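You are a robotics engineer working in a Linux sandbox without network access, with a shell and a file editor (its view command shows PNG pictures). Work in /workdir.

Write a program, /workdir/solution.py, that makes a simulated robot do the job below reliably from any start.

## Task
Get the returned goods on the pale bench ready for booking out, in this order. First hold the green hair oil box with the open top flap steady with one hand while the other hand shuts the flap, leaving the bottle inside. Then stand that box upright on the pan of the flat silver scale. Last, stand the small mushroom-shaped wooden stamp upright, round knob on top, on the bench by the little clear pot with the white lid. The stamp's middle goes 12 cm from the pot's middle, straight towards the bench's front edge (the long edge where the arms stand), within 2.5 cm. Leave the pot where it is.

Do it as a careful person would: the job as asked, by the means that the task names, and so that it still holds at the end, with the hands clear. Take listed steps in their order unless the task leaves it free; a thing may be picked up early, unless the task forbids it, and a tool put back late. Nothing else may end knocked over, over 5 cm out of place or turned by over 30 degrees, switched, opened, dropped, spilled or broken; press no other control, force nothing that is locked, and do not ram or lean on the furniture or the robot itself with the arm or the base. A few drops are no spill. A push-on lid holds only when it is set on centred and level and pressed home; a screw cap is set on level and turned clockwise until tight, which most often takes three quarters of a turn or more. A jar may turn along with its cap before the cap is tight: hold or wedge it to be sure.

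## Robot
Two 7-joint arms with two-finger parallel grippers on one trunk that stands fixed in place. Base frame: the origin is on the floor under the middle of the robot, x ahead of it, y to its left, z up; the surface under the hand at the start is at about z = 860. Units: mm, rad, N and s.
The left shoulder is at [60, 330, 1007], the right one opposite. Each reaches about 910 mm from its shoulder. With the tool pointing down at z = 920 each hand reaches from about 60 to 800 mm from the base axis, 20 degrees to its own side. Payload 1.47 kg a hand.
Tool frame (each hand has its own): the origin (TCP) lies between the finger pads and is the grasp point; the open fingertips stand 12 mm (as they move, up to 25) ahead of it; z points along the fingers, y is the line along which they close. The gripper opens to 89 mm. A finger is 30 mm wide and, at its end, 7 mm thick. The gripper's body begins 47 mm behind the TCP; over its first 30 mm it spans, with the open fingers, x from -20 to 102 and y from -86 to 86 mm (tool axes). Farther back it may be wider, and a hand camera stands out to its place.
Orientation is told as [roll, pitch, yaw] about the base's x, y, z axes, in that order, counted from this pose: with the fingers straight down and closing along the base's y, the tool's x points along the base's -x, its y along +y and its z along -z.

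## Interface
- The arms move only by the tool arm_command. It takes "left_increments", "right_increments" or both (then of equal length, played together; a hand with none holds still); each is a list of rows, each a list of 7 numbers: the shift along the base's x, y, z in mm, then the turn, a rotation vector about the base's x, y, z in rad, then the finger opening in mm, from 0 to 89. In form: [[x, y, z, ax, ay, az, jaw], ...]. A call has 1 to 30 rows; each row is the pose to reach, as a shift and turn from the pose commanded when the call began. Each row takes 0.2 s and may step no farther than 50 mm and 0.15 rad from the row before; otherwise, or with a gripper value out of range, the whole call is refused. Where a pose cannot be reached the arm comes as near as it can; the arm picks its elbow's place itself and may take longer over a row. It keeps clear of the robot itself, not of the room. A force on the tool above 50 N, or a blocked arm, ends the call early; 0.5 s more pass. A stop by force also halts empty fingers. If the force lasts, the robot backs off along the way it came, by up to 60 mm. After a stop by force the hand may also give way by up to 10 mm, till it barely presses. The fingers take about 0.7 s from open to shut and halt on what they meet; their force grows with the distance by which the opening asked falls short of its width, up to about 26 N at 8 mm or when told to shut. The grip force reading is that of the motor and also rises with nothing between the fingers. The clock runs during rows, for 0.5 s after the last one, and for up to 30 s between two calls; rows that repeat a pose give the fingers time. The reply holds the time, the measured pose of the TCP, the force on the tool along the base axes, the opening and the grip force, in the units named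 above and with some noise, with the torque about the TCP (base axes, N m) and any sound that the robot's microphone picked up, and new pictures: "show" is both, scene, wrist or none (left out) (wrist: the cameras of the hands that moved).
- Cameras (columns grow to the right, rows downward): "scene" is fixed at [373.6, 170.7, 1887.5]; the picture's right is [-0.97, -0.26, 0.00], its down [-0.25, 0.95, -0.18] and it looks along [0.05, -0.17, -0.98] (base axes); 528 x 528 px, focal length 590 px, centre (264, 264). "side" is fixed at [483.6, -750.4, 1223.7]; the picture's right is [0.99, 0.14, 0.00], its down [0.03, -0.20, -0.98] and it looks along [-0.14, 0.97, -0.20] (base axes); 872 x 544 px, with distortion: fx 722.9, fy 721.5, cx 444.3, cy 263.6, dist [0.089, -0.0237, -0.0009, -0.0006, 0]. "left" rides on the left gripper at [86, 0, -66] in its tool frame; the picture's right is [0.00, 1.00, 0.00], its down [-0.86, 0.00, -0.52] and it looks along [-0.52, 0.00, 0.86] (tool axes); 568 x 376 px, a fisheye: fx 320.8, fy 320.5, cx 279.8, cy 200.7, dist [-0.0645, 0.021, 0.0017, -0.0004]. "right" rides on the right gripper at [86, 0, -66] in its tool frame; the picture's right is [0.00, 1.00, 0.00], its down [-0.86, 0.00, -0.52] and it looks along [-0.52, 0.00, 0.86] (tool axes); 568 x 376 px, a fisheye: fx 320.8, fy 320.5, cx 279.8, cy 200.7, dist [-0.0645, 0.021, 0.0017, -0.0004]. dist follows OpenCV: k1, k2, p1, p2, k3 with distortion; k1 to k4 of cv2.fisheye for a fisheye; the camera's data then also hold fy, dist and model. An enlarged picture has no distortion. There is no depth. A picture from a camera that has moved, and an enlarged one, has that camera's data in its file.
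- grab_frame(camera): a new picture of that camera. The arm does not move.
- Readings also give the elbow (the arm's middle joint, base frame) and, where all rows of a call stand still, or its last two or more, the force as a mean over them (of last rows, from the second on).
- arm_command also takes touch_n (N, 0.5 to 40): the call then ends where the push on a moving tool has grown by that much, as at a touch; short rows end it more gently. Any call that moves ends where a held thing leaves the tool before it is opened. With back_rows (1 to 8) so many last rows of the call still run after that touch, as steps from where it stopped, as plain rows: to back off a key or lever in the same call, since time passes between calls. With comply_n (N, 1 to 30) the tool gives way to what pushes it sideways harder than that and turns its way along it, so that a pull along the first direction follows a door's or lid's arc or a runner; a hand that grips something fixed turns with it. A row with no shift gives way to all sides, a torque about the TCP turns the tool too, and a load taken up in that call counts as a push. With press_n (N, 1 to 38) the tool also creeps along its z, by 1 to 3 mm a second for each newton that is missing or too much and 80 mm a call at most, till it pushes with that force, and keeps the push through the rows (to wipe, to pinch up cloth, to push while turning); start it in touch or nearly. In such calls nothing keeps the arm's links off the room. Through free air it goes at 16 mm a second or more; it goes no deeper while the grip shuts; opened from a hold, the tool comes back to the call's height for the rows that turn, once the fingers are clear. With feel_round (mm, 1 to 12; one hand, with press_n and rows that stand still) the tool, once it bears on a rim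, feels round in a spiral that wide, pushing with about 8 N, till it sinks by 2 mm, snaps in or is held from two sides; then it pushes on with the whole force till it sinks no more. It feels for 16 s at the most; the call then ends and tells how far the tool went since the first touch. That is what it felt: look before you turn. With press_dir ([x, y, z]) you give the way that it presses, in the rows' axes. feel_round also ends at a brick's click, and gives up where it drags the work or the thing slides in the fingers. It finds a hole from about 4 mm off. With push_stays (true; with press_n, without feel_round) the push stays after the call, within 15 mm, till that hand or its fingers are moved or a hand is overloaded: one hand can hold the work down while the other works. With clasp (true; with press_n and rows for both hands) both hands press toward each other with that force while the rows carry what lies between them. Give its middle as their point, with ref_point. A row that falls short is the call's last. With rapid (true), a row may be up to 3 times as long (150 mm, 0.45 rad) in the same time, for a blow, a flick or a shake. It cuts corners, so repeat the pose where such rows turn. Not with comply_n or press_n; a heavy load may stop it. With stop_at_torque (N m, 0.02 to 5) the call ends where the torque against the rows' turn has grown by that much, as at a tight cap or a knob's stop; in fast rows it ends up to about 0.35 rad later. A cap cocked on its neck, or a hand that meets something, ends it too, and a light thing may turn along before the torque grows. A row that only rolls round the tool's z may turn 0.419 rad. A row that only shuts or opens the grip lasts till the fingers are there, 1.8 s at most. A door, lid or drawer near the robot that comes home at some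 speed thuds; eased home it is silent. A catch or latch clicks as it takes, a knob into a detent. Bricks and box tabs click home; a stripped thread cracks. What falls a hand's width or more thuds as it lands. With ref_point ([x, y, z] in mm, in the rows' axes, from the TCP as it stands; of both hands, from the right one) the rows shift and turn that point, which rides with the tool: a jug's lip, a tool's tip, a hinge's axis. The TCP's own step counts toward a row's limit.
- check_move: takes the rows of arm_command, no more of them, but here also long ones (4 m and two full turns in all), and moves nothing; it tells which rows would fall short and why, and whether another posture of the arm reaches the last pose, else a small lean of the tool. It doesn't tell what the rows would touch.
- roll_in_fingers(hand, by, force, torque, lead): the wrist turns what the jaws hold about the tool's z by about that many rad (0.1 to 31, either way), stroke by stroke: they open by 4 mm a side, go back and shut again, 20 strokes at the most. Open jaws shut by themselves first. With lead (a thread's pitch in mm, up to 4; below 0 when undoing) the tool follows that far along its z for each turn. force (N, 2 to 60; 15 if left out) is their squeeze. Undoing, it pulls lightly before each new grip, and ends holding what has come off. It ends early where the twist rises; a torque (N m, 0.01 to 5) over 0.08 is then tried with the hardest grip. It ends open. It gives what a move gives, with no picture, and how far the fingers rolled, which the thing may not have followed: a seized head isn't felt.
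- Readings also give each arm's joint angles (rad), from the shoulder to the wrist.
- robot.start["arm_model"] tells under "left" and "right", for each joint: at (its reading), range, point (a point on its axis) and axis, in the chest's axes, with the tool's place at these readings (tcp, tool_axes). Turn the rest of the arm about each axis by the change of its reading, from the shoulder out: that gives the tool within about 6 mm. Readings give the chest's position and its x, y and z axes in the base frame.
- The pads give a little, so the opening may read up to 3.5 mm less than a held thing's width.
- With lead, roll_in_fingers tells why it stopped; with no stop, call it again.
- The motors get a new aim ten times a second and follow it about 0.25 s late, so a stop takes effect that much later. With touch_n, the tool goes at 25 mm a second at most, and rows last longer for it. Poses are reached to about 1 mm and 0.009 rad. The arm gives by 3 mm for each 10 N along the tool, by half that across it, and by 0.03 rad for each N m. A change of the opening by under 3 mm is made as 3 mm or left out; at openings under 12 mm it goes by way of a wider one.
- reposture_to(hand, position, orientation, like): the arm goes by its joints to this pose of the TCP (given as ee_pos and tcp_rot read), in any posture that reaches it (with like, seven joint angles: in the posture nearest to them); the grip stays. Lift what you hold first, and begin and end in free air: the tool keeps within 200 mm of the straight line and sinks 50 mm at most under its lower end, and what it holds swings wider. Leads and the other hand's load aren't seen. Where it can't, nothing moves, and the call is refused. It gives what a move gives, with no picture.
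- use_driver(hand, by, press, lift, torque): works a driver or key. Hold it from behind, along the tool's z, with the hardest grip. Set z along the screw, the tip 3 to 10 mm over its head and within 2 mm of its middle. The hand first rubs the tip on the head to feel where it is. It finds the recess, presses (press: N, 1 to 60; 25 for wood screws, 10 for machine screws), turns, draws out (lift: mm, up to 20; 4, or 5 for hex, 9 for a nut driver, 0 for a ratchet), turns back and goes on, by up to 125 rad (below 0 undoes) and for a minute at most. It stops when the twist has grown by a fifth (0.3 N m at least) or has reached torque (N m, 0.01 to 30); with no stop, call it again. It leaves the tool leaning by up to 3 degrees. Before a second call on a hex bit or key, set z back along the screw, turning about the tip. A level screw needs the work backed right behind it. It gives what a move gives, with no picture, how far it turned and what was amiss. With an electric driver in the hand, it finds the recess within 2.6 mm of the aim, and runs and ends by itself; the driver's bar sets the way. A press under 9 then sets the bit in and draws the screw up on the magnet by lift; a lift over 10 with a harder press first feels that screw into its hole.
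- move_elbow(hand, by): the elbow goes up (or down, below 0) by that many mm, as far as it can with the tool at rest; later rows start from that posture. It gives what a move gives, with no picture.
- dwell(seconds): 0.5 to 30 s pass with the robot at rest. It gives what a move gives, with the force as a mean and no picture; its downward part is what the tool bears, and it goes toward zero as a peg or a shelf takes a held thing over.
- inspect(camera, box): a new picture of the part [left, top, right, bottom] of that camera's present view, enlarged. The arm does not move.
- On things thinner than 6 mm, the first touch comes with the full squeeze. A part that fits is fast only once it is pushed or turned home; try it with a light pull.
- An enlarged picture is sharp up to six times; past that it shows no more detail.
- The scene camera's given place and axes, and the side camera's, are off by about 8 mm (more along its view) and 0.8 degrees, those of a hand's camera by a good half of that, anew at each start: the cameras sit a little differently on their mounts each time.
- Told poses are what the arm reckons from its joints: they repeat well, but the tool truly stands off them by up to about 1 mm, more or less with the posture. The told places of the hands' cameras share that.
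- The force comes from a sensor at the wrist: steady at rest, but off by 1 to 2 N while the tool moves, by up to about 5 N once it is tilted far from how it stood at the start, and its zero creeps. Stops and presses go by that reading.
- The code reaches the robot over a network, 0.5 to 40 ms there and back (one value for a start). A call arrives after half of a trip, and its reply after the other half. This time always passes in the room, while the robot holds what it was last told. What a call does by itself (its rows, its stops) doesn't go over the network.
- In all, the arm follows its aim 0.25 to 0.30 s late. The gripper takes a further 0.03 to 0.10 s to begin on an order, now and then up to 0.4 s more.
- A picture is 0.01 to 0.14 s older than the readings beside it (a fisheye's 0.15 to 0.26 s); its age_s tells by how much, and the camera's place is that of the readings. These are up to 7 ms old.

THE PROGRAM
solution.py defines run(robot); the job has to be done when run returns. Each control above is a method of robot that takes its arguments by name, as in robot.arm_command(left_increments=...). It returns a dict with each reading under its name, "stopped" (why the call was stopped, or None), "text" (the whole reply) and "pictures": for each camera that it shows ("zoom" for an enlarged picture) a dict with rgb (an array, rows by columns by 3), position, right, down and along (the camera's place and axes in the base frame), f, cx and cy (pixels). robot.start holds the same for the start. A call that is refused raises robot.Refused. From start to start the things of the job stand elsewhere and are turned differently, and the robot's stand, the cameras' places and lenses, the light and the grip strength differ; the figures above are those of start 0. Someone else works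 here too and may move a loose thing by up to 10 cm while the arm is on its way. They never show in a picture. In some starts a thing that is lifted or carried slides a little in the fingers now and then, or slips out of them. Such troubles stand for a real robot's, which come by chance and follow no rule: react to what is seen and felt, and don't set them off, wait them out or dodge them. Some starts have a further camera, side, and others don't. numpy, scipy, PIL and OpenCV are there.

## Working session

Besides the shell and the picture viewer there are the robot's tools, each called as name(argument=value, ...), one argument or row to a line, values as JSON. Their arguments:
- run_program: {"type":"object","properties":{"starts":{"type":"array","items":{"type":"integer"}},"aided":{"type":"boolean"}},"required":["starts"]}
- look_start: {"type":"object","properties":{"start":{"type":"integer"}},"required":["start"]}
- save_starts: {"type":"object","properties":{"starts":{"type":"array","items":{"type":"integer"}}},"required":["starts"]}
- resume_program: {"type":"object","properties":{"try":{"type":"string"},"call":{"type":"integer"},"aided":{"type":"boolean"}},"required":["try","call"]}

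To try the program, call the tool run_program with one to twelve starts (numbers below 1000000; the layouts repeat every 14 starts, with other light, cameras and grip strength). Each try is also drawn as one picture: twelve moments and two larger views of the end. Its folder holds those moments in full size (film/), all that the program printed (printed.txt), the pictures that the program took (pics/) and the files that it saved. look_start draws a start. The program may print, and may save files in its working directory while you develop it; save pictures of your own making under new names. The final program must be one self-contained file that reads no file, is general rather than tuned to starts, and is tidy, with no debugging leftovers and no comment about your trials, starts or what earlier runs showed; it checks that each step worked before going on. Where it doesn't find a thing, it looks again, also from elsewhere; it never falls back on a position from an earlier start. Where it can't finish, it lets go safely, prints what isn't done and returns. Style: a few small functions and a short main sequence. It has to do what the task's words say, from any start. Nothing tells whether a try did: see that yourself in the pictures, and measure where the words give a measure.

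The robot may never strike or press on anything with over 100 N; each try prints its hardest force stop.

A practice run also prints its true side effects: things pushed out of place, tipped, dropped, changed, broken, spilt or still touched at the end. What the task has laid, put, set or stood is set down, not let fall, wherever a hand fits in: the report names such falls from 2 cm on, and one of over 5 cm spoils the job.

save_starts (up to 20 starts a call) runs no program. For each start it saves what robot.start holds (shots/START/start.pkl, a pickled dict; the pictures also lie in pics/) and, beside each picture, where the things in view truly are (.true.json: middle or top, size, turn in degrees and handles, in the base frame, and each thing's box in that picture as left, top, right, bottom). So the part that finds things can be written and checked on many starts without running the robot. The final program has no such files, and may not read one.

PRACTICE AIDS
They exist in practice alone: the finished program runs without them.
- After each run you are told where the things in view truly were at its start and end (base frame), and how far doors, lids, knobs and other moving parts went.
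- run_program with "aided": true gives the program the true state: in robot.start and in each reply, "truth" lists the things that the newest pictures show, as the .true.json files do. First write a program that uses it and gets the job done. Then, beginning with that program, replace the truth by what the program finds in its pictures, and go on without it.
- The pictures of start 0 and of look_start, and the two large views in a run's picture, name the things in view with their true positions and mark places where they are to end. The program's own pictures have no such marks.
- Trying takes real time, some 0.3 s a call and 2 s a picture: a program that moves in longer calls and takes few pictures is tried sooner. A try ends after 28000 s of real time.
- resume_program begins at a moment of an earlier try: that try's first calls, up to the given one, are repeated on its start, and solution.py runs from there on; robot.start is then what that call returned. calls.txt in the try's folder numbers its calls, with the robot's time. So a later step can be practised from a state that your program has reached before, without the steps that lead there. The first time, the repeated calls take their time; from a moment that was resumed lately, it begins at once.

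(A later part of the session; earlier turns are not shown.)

```bash
cd /workdir && ls && cat old/aided1.py && cat solution.py && cat mont.py && cat tools_list.py
```

```text
cyc.py
dist.py
mkexp.py
mont.py
old
pics
runs
shots
solution.py
start0
summ.py
tools_list.py
v
import numpy as np
from scipy.spatial.transform import Rotation as Rot
DOWN=Rot.from_matrix(np.diag([-1.,1,-1]))
SH={'left':np.array([60,330.]),'right':np.array([60,-330.])}
LOG=open('log.txt','w')
def log(*a): print(*a,file=LOG,flush=True)
def attitude(heading,lean):
    return Rot.from_euler('z',heading-np.pi)*Rot.from_euler('y',lean)*DOWN
def P(xy,z,h,l): return np.array([xy[0],xy[1],z,h,l],float)
class Arms:
    def __init__(s,robot):
        s.robot=robot; s.now=robot.start
        s.aim={h:np.r_[s.now[h+'_ee_pos'],hd,0] for h,hd in(('left',-np.pi),('right',np.pi))}; s.jaw={h:89. for h in s.aim}
        s.T={}; s.note(s.now)
    def note(s,r):
        for t in r.get('truth',[]):
            o=s.T.get(t['name'])
            k=lambda t:(t.get('centre',t.get('top')),t.get('yaw'),t.get('tilt'),t.get('now'))
            if o and k(o)!=k(t) and t['name'] not in('hair oil flask',): log('      *',t['name'],k(t))
            s.T[t['name']]=t
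    def rows(s,h,poses,step,turn):
        p=s.aim[h];out=[]
        for t in poses:
            n=max(1,int(np.ceil(max(np.linalg.norm((t-p)[:3])/step,np.linalg.norm((t-p)[3:])/turn))))
            out+=[p+(t-p)*k/n for k in range(1,n+1)];p=t
        return out
    def inc(s,h,rows):
        p0=s.aim[h];Q=attitude(*p0[3:]).inv()
        return {h+'_increments':[[float(v) for v in(*(p-p0)[:3],*(attitude(*p[3:])*Q).as_rotvec(),s.jaw[h])] for p in rows]}
    def ok(s,h,*poses):
        r=s.robot.check_move(**s.inc(h,s.rows(h,poses,400,1.0)))
        return 'short' not in r['text']
    def move(s,h,*poses,jaw=None,step=40,**kw):
        if jaw is not None: s.jaw[h]=jaw
        rows=s.rows(h,poses or [s.aim[h]],step,0.14)
        for i in range(0,len(rows),30):
            s.now=n=s.robot.arm_command(**s.inc(h,rows[i:i+30]),**kw)
            s.aim[h]=rows[i:i+30][-1].copy()
            log(h,n['clock'],'aim',s.aim[h].round(2).tolist(),'at',n[h+'_ee_pos'],'F',n[h+'_force'],'w',n[h+'_width'],n[h+'_grasp_force'],'q',np.round(n[h+'_joint angles'],1).tolist(),n['stopped'],{k:v for k,v in n.items() if k not in s.robot.start and 'mean' not in k and 'allow' not in k})
            s.note(n)
            if n['stopped']:
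                s.aim[h][:3]=n[h+'_ee_pos']; break
        return s.now
def run(robot):
    A=Arms(robot)
    xy=lambda n:np.array(A.T[n].get('centre',A.T[n].get('top'))[:2])
    box=lambda:xy('returned hair oil box')
    def hd(): return np.radians(A.T['returned hair oil box']['yaw']+90)
    u=lambda a:np.array([np.cos(a),np.sin(a)])
    L=np.radians(75)
    A.move('left',P(A.aim['left'][:2],1250,0,0.5))
    A.move('right',P(box()-u(hd())*200,1130,hd(),L))
    for _ in range(3):
        b=box()
        A.move('right',P(b-u(hd())*130,975,hd(),L),show='both')
        if np.linalg.norm(b-box())<2: break
    A.move('right',P(box()-u(hd())*70,935,hd(),L),step=20)
    A.move('right',P(box()-u(hd())*8,925,hd(),L),step=20)
    A.move('right',jaw=40)
    b=box();h=hd();e=u(h)
    A.move('left',P(b,1170,h-np.pi/2,0.3),show='wrist')
    A.move('left',P(b+e*58,1130,h-np.pi/2,0),P(b+e*58,1062,h-np.pi/2,0),jaw=0,step=20)
    A.move('left',*[P(b+e*(22.5-33*np.cos(a)+8),1013+33*np.sin(a)+24.5,h-np.pi/2,0) for a in np.radians([100,85,70,55,40,25])],P(b-e*10,1047,h-np.pi/2,0),step=8)
    A.move('left',P(b-e*10,1025,h-np.pi/2,0),step=2,touch_n=7)
    A.move('left',P(b,1150,h-np.pi/2,0.3),jaw=89,show='wrist')
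    A.move('right',jaw=89)
    A.move('right',P(b-e*110,950,h,L),P(b-e*250,1150,h,L),P([350,-280],1200,0.3,0.5),show='both')
    h=hd()-np.pi/2
    A.move('left',P(box(),1080,h,0.3))
    A.move('left',P(box(),990,h,0.3),step=20)
    A.move('left',jaw=30)
    b=box()
    A.move('left',P(b,1018,h,0.3),step=10)
    pan=xy('check scale pan')
    for k in (1,2,3,4): A.move('left',P(b+(pan-b)*k/4,1018,h,0.3),step=20)
    A.move('left',P(pan,998,h,0.3),step=3,touch_n=4)
    A.move('left',jaw=89)
    A.move('left',P(pan,1150,h,0.3),show='both')
    pot=xy('bench front strip')+[180,-140]
    goal=pot-[120,0]
    st=xy('rubber stamp')
    az=lambda hand,p:np.arctan2(*(p-SH[hand])[::-1])
    hand='left' if st[1]>150 else 'right'
    if hand=='right': A.move('left',P([350,280],1200,0,0.5))
    lean=0.55
    for _ in range(3):
        st=xy('rubber stamp'); h=az(hand,st) if hand=='right' else -1.2
        A.move(hand,P(st-u(h)*40,1100,h,lean),show='both')
        if np.linalg.norm(st-xy('rubber stamp'))<2: break
    A.move(hand,P(st-u(h)*50,1000,h,lean),jaw=70)
    st=xy('rubber stamp')
    A.move(hand,P(st,921,h,lean),step=20)
    A.move(hand,jaw=10)
    A.move(hand,P(st,949,h,lean),step=10)
    h2=az(hand,goal)
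    via=np.array([st[0],-40]) if hand=='left' else st
    path=[P(via,949,h,lean),P([goal[0]+30,-60+pot[1]+190],949,h2,lean),P(goal,949,h2,lean)]
    for p in path:
        a=A.aim[hand].copy()
        for k in(1,2): A.move(hand,a+(p-a)*k/2,step=20)
    A.move(hand,P(goal,912,h2,lean),step=3,touch_n=3)
    A.move(hand,jaw=70)
    A.move(hand,P(goal-u(h2)*50,1000,h2,lean),P(goal-u(h2)*50,1100,h2,lean),show='both')
import numpy as np
from scipy.spatial.transform import Rotation as Rot
DOWN=Rot.from_matrix(np.diag([-1.,1,-1]))
SH={'left':np.array([60,330.]),'right':np.array([60,-330.])}
LOG=open('log.txt','w')
def log(*a): print(*a,file=LOG,flush=True)
def attitude(heading,lean):
    return Rot.from_euler('z',heading-np.pi)*Rot.from_euler('y',lean)*DOWN
def P(xy,z,h,l): return np.array([xy[0],xy[1],z,h,l],float)
class Arms:
    def __init__(s,robot):
        s.robot=robot; s.now=robot.start
        s.aim={h:np.r_[s.now[h+'_ee_pos'],hd,0] for h,hd in(('left',-np.pi),('right',np.pi))}; s.jaw={h:89. for h in s.aim}
        s.T={}; s.note(s.now)
    def note(s,r):
        for t in r.get('truth',[]):
            o=s.T.get(t['name'])
            k=lambda t:(t.get('centre',t.get('top')),t.get('yaw'),t.get('tilt'),t.get('now'))
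            if o and k(o)!=k(t) and t['name'] not in('hair oil flask',): log('      *',t['name'],k(t))
            s.T[t['name']]=t
    def rows(s,h,poses,step,turn):
        p=s.aim[h];out=[]
        for t in poses:
            n=max(1,int(np.ceil(max(np.linalg.norm((t-p)[:3])/step,np.linalg.norm((t-p)[3:])/turn))))
            out+=[p+(t-p)*k/n for k in range(1,n+1)];p=t
        return out
    def inc(s,h,rows):
        p0=s.aim[h];Q=attitude(*p0[3:]).inv()
        return {h+'_increments':[[float(v) for v in(*(p-p0)[:3],*(attitude(*p[3:])*Q).as_rotvec(),s.jaw[h])] for p in rows]}
    def ok(s,h,*poses):
        r=s.robot.check_move(**s.inc(h,s.rows(h,poses,400,1.0)))
        return 'short' not in r['text']
    def move(s,h,*poses,jaw=None,step=40,**kw):
        if jaw is not None: s.jaw[h]=jaw
        rows=s.rows(h,poses or [s.aim[h]],step,0.14)
        for i in range(0,len(rows),30):
            s.now=n=s.robot.arm_command(**s.inc(h,rows[i:i+30]),**kw)
            s.aim[h]=rows[i:i+30][-1].copy()
            log(h,n['clock'],'aim',s.aim[h].round(2).tolist(),'at',n[h+'_ee_pos'],'F',n[h+'_force'],'w',n[h+'_width'],n[h+'_grasp_force'],'q',np.round(n[h+'_joint angles'],1).tolist(),n['stopped'],{k:v for k,v in n.items() if k not in s.robot.start and 'mean' not in k and 'allow' not in k})
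            s.note(n)
            if n['stopped']:
                s.aim[h][:3]=n[h+'_ee_pos']; break
        return s.now
def run(robot):
    A=Arms(robot)
    xy=lambda n:np.array(A.T[n].get('centre',A.T[n].get('top'))[:2])
    box=lambda:xy('returned hair oil box')
    def hd(): return np.radians(A.T['returned hair oil box']['yaw']+90)
    u=lambda a:np.array([np.cos(a),np.sin(a)])
    L=np.radians(75)
    hand='right'; S=lambda:A.T['rubber stamp']; B=lambda:np.array(S()['centre'])
    A.move(hand,P([560,-60],1150,0.4,0.5),show='both')
    home=np.array([640,-30.])
    def cyc(name,z,lean,lift,hh,way):
        zt=np.array([*(u(hh)*np.sin(lean)),-np.cos(lean)])
        b=B()[:2]
        g0=P(b,z,hh,lean); pre=g0.copy(); pre[:3]-=zt*60
        A.move(hand,pre,step=30,jaw=65);A.move(hand,g0,step=20)
        n=A.move(hand,jaw=22); w,g=n[hand+'_width'],n[hand+'_grasp_force']
        dz=[];ev=[];ws=[]
        for p in ([P(b,z+lift,hh,lean)],[P(home+way,z+lift,hh,lean)],[P(home,z+lift,hh,lean)]):
            n=A.move(hand,*p,step=10); dz.append((int(B()[2]-899-lift+25),S()['tilt'])); ws.append(n[hand+'_width'])
            if n['stopped'] or n.get('heard'): ev.append((n['stopped'],n.get('heard')))
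            if n['stopped'] or n[hand+'_width']<24: break
        else:
            q=A.aim[hand].copy(); q[2]=z-5
            n=A.move(hand,q,step=3,touch_n=3)
        b1=B(); w2=n[hand+'_width']; ws.append(S()['tilt'])
        A.move(hand,jaw=35); A.move(hand,jaw=65); b3=B()
        pre=A.aim[hand].copy(); pre[:3]-=zt*60; pre[2]=max(pre[2],z+60*np.cos(lean))
        A.move(hand,pre,step=20)
        log('CYC',name,'w',w,w2,'g',g,'dz',*['%d/%d'%d for d in dz],'rel',(b3-b1).astype(int),(B()-b3).astype(int),S()['tilt'],*ws,0.0,ev)
        return S()['tilt']<10
    for rep in range(12):
        for args in (('across18',919,0.5,18,0.4,u(0.4+np.pi/2)*90),('along18',919,0.5,18,0.4,u(0.4)*-90),('along28',919,0.5,28,0.4,u(0.4)*-90),('deep12',912,0.5,12,0.4,u(0.4)*-90)):
            if not cyc(*args): return
import sys,cv2,numpy as np
def montage(ims,cols,h=None,labels=None):
    if h: ims=[cv2.resize(i,(int(i.shape[1]*h/i.shape[0]),h),interpolation=cv2.INTER_AREA if i.shape[0]>h else cv2.INTER_CUBIC) for i in ims]
    ims=[i.copy() for i in ims]
    if labels:
        for i,l in zip(ims,labels): cv2.putText(i,str(l),(4,16),0,0.55,(0,0,255),2)
    rows=[]
    for j in range(0,len(ims),cols):
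        r=ims[j:j+cols];H=max(i.shape[0] for i in r)
        rows.append(np.hstack([np.pad(i,((0,H-i.shape[0]),(0,2),(0,0))) for i in r]))
    W=max(r.shape[1] for r in rows)
    return np.vstack([np.pad(r,((0,2),(0,W-r.shape[1]),(0,0))) for r in rows])
if __name__=='__main__':
    out,cols,h=sys.argv[1],int(sys.argv[2]),int(sys.argv[3])
    fs=sys.argv[4:]
    cv2.imwrite(out,montage([cv2.imread(f) for f in fs],cols,h,[f.split('/')[-1][:-4] for f in fs]))
import pickle,json,glob,sys
for i in map(int,sys.argv[1:]):
    s=pickle.load(open(f'shots/{i}/start.pkl','rb'))
    T={}
    for f in glob.glob(f'shots/{i}/pics/*.true.json'):
        for t in json.load(open(f))['things']:
            T.setdefault(t['name'],t)
    print('==',i,list(s['pictures']),'L',s['left_ee_pos'],s['left_tcp_rot'],'R',s['right_ee_pos'],s['right_tcp_rot'],s['chest position'], 'scene',s['pictures']['scene']['position'],s['pictures']['scene']['f'])
    for n,t in sorted(T.items()):
        print('   ',n,{k:v for k,v in t.items() if k not in('name','box','moves','shut_open')})
```

```bash
cd /workdir && ls runs | tail -30; cat mkexp.py; cat cyc.py; python3 tools_list.py 0
```

```text
002_start0
003_start0
004_start1
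004_start2
004_start3
004_start4
004_start5
004_start9
005_start2
005_start5
006_start106
006_start107
006_start108
006_start109
006_start110
006_start111
006_start112
006_start113
007_start110
007_start112
008_start110
008_start112
008_start113
009_start110
009_start112
010_start110
011_start110
011_start112
012_start110
012_start112
import sys
s=open('old/aided1.py').read().replace("A.move('right',jaw=40)","A.move('right',jaw=50)").replace(",show='both'","").replace(",show='wrist'","")
k=s.index("    h=hd()-np.pi/2\n")
s=s[:k]+"""    B=lambda:np.array(A.T['returned hair oil box']['centre'])
    home=box()
    def cyc(hand,name,z,off,lean,W,short,back=0):
        hh=hd()-off; zt=np.array([*(u(hh)*np.sin(lean)),-np.cos(lean)])
        b=box()-u(hh)*back
        g0=P(b,z,hh,lean); pre=g0.copy(); pre[:3]-=zt*60
        A.move(hand,pre,step=30,jaw=W+25);A.move(hand,g0,step=20)
        n=A.move(hand,jaw=W-short); w,g=n[hand+'_width'],n[hand+'_grasp_force']
        dz=[];ev=[]; b2=home-u(hh)*back
        for p in ([P(b,z+25,hh,lean)],[P(b+[0,-100],z+25,hh,lean)],[P(b2,z+25,hh,lean)]):
            n=A.move(hand,*p,step=10); dz.append((int(B()[2]-936),A.T['returned hair oil box']['tilt']))
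            if n['stopped'] or n.get('heard'): ev.append((n['stopped'],n.get('heard')))
            if dz[-1][0]<3: break
        q=A.aim[hand].copy(); q[2]=z-5
        n=A.move(hand,q,step=3,touch_n=4)
        b1=B(); w2=n[hand+'_width']
        A.move(hand,jaw=W+25); b3=B()
        pre=A.aim[hand].copy(); pre[:3]-=zt*60; pre[2]=max(pre[2],z+60*np.cos(lean))
        A.move(hand,pre,step=20)
        log('CYC',name,'w',w,w2,'g',g,'dz',*['%d/%d'%d for d in dz],'rel',(b3-b1).astype(int),(B()-b3).astype(int),A.T['returned hair oil box']['tilt'],A.T['hair oil box flap']['now'],ev)
        if A.T['hair oil box flap']['now']>5:
            A.move(hand,P(box()-u(hd())*8,1100,hh,0),jaw=0);A.move(hand,P(box()-u(hd())*8,1025,hh,0),step=4,touch_n=7);A.move(hand,P(box(),1100,hh,0),jaw=89)
        return A.T['returned hair oil box']['tilt']<10
    for args in %s:
        hand=args[0]
        A.move(hand,P(box()-u(hd()-args[3])*150*np.sin(args[4]),1100,A.aim[hand][3],args[4]),jaw=89); A.move(hand,P(box()-u(hd()-args[3])*150*np.sin(args[4]),1100,hd()-args[3],args[4]))
        for rep in range(%s):
            if not cyc(*args): return
        A.move(hand,P(A.aim[hand][:2],1150,*A.aim[hand][3:]),P([350,280 if hand=='left' else -280],1200,0.,0.5))
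"""
s=s.replace('in %s:','in '+sys.argv[1]+':').replace('range(%s)','range('+sys.argv[2]+')')
open('solution.py','w').write(s)
import sys,re,collections
for d in sys.argv[1:]:
    G=collections.OrderedDict()
    for l in open(d+'/log.txt'):
        if l.startswith('CYC'): G.setdefault(l.split()[1],[]).append(l.strip())
    print('==',d)
    for k,L in G.items():
        print(k,len(L),'w',sorted(set(l.split()[3] for l in L)),'g',min(float(l.split()[6]) for l in L),max(float(l.split()[6]) for l in L))
        for l in L:
            dz=[int(a) for a,b in re.findall(r'(-?\d+)/(\d+)',l)]
            rel=[abs(int(v)) for m in re.findall(r'\[([-\d ]+)\]',l) for v in m.split()]
            if min(dz)<23 or max(rel)>4 or not re.search(r'0\.\d \[\]$',l): print('    ',l[l.index(' w '):][:200])
== 0 ['scene', 'right', 'left', 'side'] L [324.4, 218.9, 1255.7] [-0.002, 0.0, -0.002] R [301.3, -108.8, 1283.0] [0.0, -0.002, 0.0] [-0.0, -0.1, 1007.0] scene [ 373.6  170.7 1887.5] 590.0
    bench front strip {'top': [370.0, -50.0, 860.0], 'size': [1460.0, 240.0], 'yaw': -90.0}
    check scale pan {'top': [598.0, 250.0, 878.0], 'size': [146.0, 140.0], 'yaw': -90.0}
    check scale tare button {'centre': [494.0, 195.0, 879.0], 'handles': [[494.0, 195.0, 881.0]], 'axis': [0.0, 0.0, -1.0], 'now': -0.0}
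    hair oil box flap {'centre': [410.0, 126.0, 1037.0], 'handles': [[410.0, 130.0, 1055.0]], 'axis': [-1.0, 0.0, 0.0], 'pivot': [410.0, 122.0, 1013.0], 'now': 100.0}
    hair oil flask {'centre': [410.0, 100.0, 933.0], 'size': [49.0, 38.0, 141.0], 'yaw': 0.0, 'tilt': 0, 'foot_top_z': [863.0, 1004.0]}
    returned hair oil box {'centre': [410.0, 100.0, 936.0], 'size': [56.0, 45.0, 152.0], 'yaw': 0.0, 'tilt': 0, 'foot_top_z': [860.0, 1012.0]}
    rubber stamp {'centre': [664.0, 35.0, 899.0], 'size': [62.0, 32.0, 78.0], 'yaw': -90.0, 'tilt': 0, 'foot_top_z': [860.0, 938.0], 'handles': [[664.0, 35.0, 921.0]]}
```

View /workdir/start0/pics/000_scene.png

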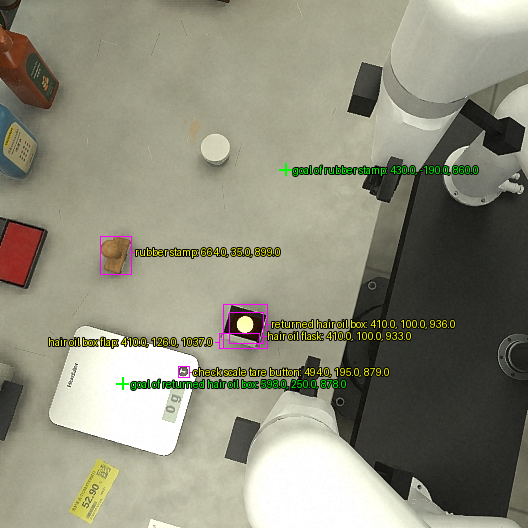

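```bash
cd /workdir && python3 mont.py v/m1.png 4 440 $(for i in 0 1 2 3 4 5 6 7 8 9 10 11; do ls shots/$i/pics/*scene.png; done); ls runs/006_start106/pics runs/006_start106; grep CYC runs/012_start11*/log.txt | cut -c1-250 | tail -32
```

```text
runs/006_start106:
calls.txt
film
film.png
log.txt
pics
printed.txt
solution.py

runs/006_start106/pics:
000_left.json
000_left.png
000_right.json
000_right.png
000_scene.json
000_scene.png
000_side.json
000_side.png
004_right.json
004_right.png
004_scene.json
004_scene.png
008_left.json
008_left.png
014_left.json
014_left.png
016_right.json
016_right.png
016_scene.json
016_scene.png
029_left.json
029_left.png
029_scene.json
029_scene.png
031_right.json
031_right.png
031_scene.json
031_scene.png
047_right.json
047_right.png
047_scene.json
047_scene.png
runs/012_start110/log.txt:CYC across18 w 31.0 31.0 g 20.5 dz 25/0 25/0 25/0 rel [0 0 0] [0 0 0] 0 31.0 31.0 31.0 0 0.0 []
runs/012_start110/log.txt:CYC along18 w 31.0 31.0 g 20.4 dz 25/0 25/0 25/0 rel [0 0 0] [0 0 0] 0 31.0 31.0 31.0 0 0.0 []
runs/012_start110/log.txt:CYC along28 w 31.0 31.0 g 20.9 dz 25/0 25/0 24/2 rel [0 0 0] [0 0 0] 0 31.0 31.0 31.0 1 0.0 []
runs/012_start110/log.txt:CYC deep12 w 31.0 31.0 g 20.6 dz 21/0 19/0 19/0 rel [0 1 0] [0 0 0] 0 31.0 31.0 31.0 0 0.0 []
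runs/012_start110/log.txt:CYC across18 w 31.0 31.0 g 21.1 dz 25/0 25/0 24/0 rel [0 0 0] [0 0 0] 0 31.0 31.0 31.0 0 0.0 []
runs/012_start110/log.txt:CYC along18 w 31.0 31.0 g 21.0 dz 20/1 19/1 20/1 rel [0 0 0] [0 0 0] 0 31.0 31.0 31.0 0 0.0 []
runs/012_start110/log.txt:CYC along28 w 31.0 31.0 g 21.1 dz 25/0 25/0 25/0 rel [0 0 0] [0 0 0] 0 31.0 31.0 31.0 0 0.0 []
runs/012_start110/log.txt:CYC deep12 w 30.2 30.2 g 20.4 dz 25/0 25/0 24/0 rel [0 0 0] [0 0 0] 0 30.2 30.2 30.2 0 0.0 []
runs/012_start110/log.txt:CYC across18 w 31.0 20.5 g 20.4 dz 25/0 1/55 rel [ -1  10 -17] [0 0 0] 89 31.0 20.5 55 0.0 [('stopped in row 9 (right hand): the held thing left the tool; the commanded pose is now the measured one', None)]
runs/012_start112/log.txt:CYC across18 w 30.4 30.4 g 27.0 dz 24/0 25/0 24/0 rel [0 0 0] [0 0 0] 0 30.4 30.4 30.9 0 0.0 []
runs/012_start112/log.txt:CYC along18 w 30.4 30.4 g 27.4 dz 25/0 25/0 25/0 rel [0 0 0] [0 0 0] 0 30.9 30.4 30.4 0 0.0 []
runs/012_start112/log.txt:CYC along28 w 30.9 30.4 g 27.2 dz 25/0 25/0 25/0 rel [0 0 0] [0 0 0] 0 30.4 30.4 30.4 0 0.0 []
runs/012_start112/log.txt:CYC deep12 w 30.4 30.4 g 26.4 dz 24/0 24/0 25/0 rel [0 0 0] [0 0 0] 0 30.9 30.4 30.4 0 0.0 []
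runs/012_start112/log.txt:CYC across18 w 30.9 30.9 g 27.6 dz 25/0 25/0 25/0 rel [-1  0  0] [0 0 0] 0 30.9 30.9 30.9 0 0.0 []
runs/012_start112/log.txt:CYC along18 w 30.9 20.8 g 27.2 dz 25/0 25/0 7/0 rel [0 0 0] [0 0 0] 0 30.9 30.9 20.8 0 0.0 [('stopped in row 5 (right hand): the held thing left the tool; the commanded pose is now the measured one', None)]
runs/012_start112/log.txt:CYC along28 w 30.9 30.9 g 27.0 dz 25/0 25/0 25/0 rel [0 0 0] [0 0 0] 0 30.9 30.9 30.9 0 0.0 []
runs/012_start112/log.txt:CYC deep12 w 30.4 30.4 g 27.3 dz 26/0 25/0 25/0 rel [ 0 -1  0] [0 0 0] 0 30.4 30.4 30.4 0 0.0 []
runs/012_start112/log.txt:CYC across18 w 30.9 30.9 g 27.4 dz 25/0 25/0 25/0 rel [0 0 0] [0 0 0] 0 30.9 30.9 30.9 0 0.0 []
runs/012_start112/log.txt:CYC along18 w 30.9 30.9 g 27.7 dz 25/0 25/0 25/0 rel [0 0 0] [0 0 0] 0 30.9 30.9 30.9 0 0.0 []
runs/012_start112/log.txt:CYC along28 w 30.9 30.9 g 27.3 dz 25/0 25/0 25/0 rel [0 0 0] [0 0 0] 0 30.9 30.9 30.9 0 0.0 []
runs/012_start112/log.txt:CYC deep12 w 30.4 30.4 g 27.1 dz 21/1 22/1 22/1 rel [0 0 0] [0 0 0] 0 30.4 30.4 30.4 0 0.0 []
runs/012_start112/log.txt:CYC across18 w 30.9 30.9 g 27.8 dz 25/0 25/0 25/0 rel [0 0 0] [0 0 0] 0 30.9 30.9 30.9 0 0.0 []
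runs/012_start112/log.txt:CYC along18 w 30.9 30.9 g 27.5 dz 25/0 25/0 24/0 rel [0 0 0] [0 0 0] 0 30.9 30.9 30.9 0 0.0 []
runs/012_start112/log.txt:CYC along28 w 30.9 30.9 g 27.2 dz 25/0 22/1 23/1 rel [0 0 0] [0 0 0] 0 30.9 30.9 30.9 0 0.0 []
runs/012_start112/log.txt:CYC deep12 w 30.4 30.4 g 27.8 dz 26/0 26/0 25/0 rel [0 1 0] [0 0 0] 0 30.4 30.4 30.4 0 0.0 []
runs/012_start112/log.txt:CYC across18 w 30.9 30.9 g 27.3 dz 25/0 25/0 25/0 rel [0 0 0] [0 0 0] 0 30.9 30.9 30.9 0 0.0 []
runs/012_start112/log.txt:CYC along18 w 30.9 30.9 g 27.4 dz 25/0 25/0 25/0 rel [0 0 0] [0 0 0] 0 30.9 30.9 30.9 0 0.0 []
runs/012_start112/log.txt:CYC along28 w 30.9 30.9 g 27.6 dz 25/0 25/0 25/0 rel [0 0 0] [0 0 0] 0 30.9 30.9 30.9 0 0.0 []
runs/012_start112/log.txt:CYC deep12 w 30.4 30.4 g 27.8 dz 25/0 25/0 24/0 rel [-1  0  0] [0 0 0] 0 30.4 30.4 30.4 0 0.0 []
runs/012_start112/log.txt:CYC across18 w 30.9 22.9 g 27.3 dz 25/0 45/10 rel [-44  25 -61] [0 0 0] 89 30.9 22.9 10 0.0 []
```

View /workdir/v/m1.png

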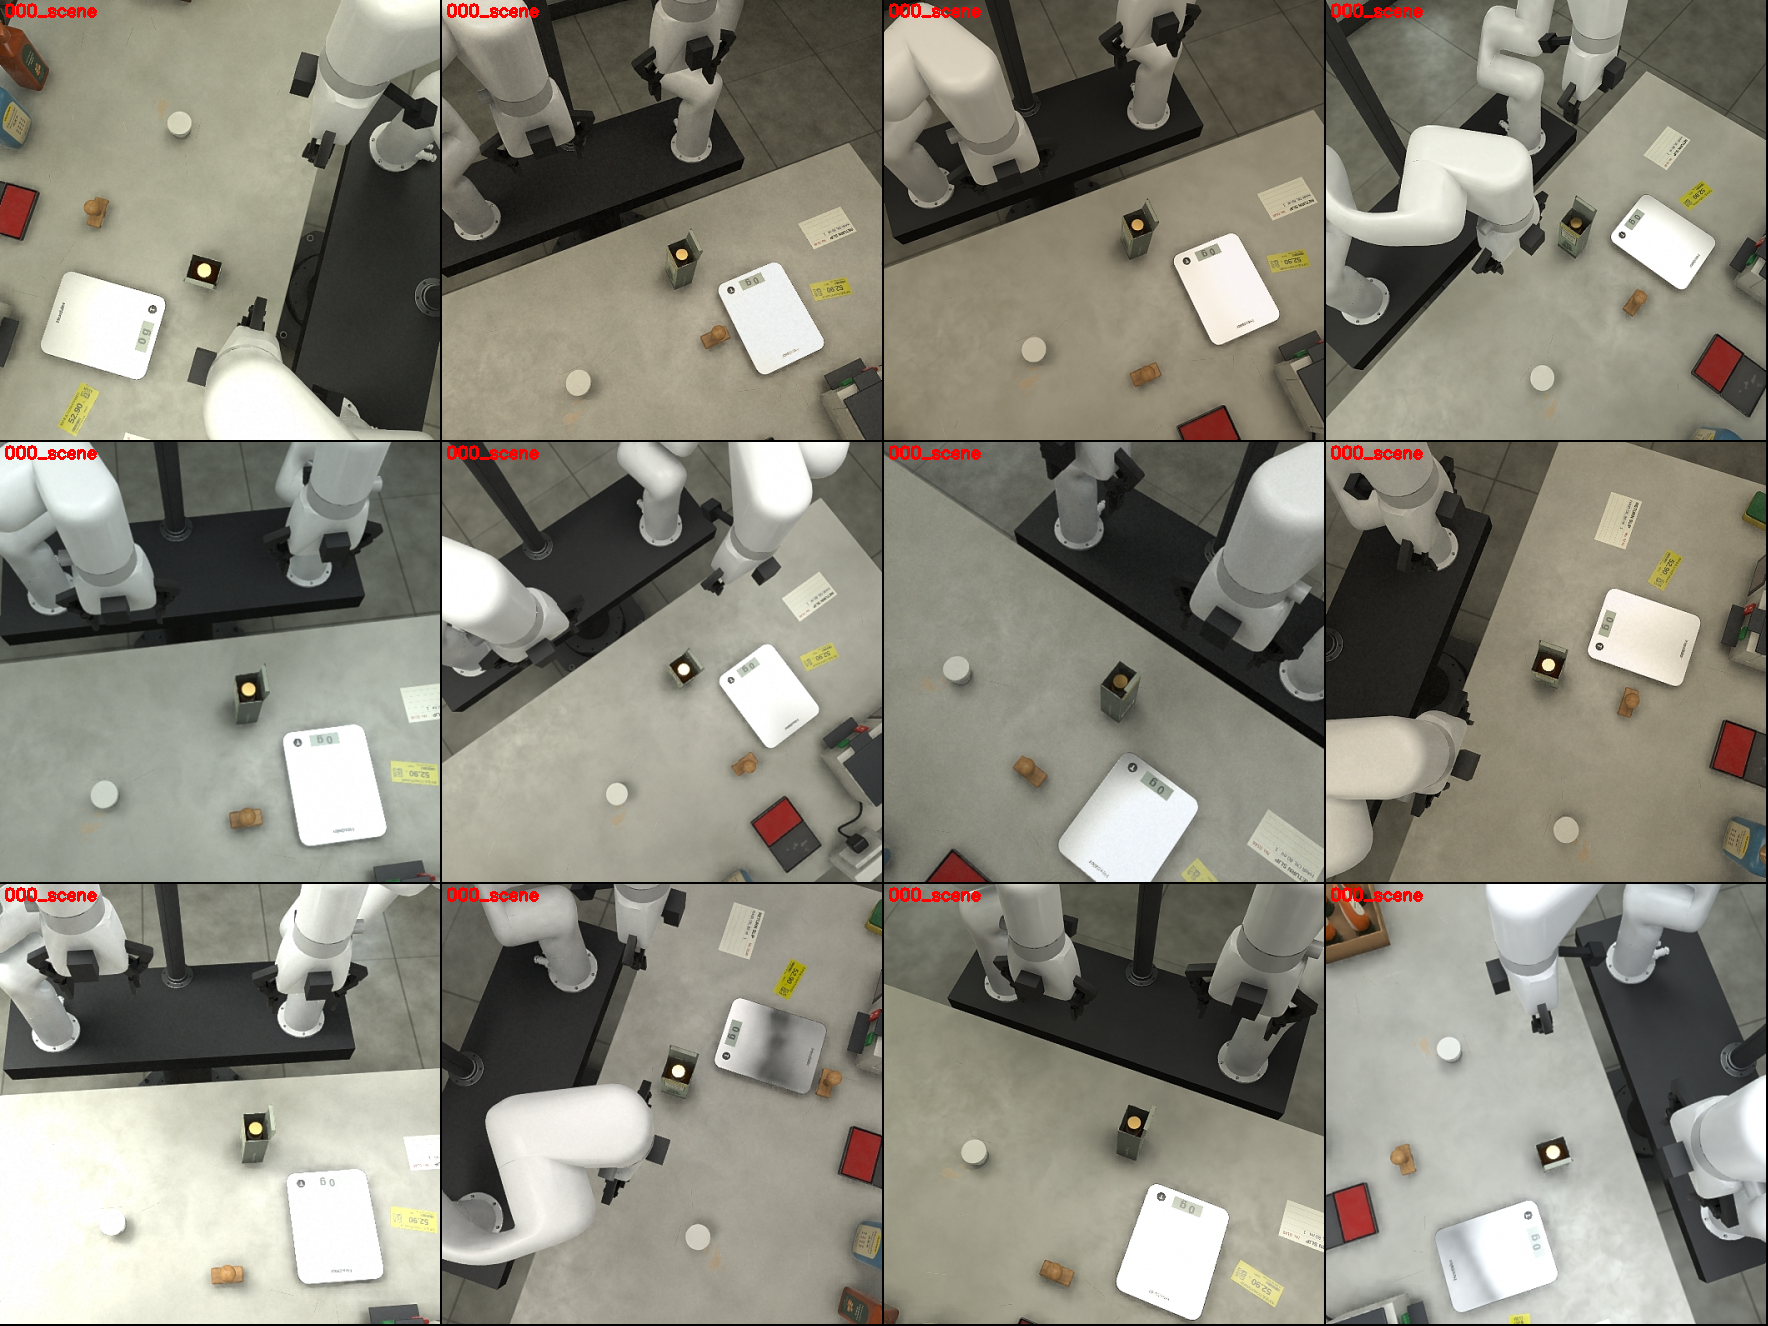

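```bash
cd /workdir && python3 mont.py v/m2.png 3 376 runs/006_start106/pics/{004_right,008_left,014_left,016_right,029_left,031_right,047_right}.png runs/006_start106/pics/{029,047}_scene.png; cat runs/006_start106/pics/031_right.json; cat runs/012_start112/printed.txt | tail -20
```

```text
{"position": [711.2, 76.8, 1202.4], "right": [0.5335, -0.8458, -0.0008], "down": [-0.8458, -0.5334, -0.0099], "along": [0.008, 0.006, -0.9999], "f": 320.8, "cx": 279.8, "cy": 200.7, "fy": 320.5, "dist": [-0.0645, 0.021, 0.0017, -0.0004], "model": "fisheye", "age_s": 0.179}
```

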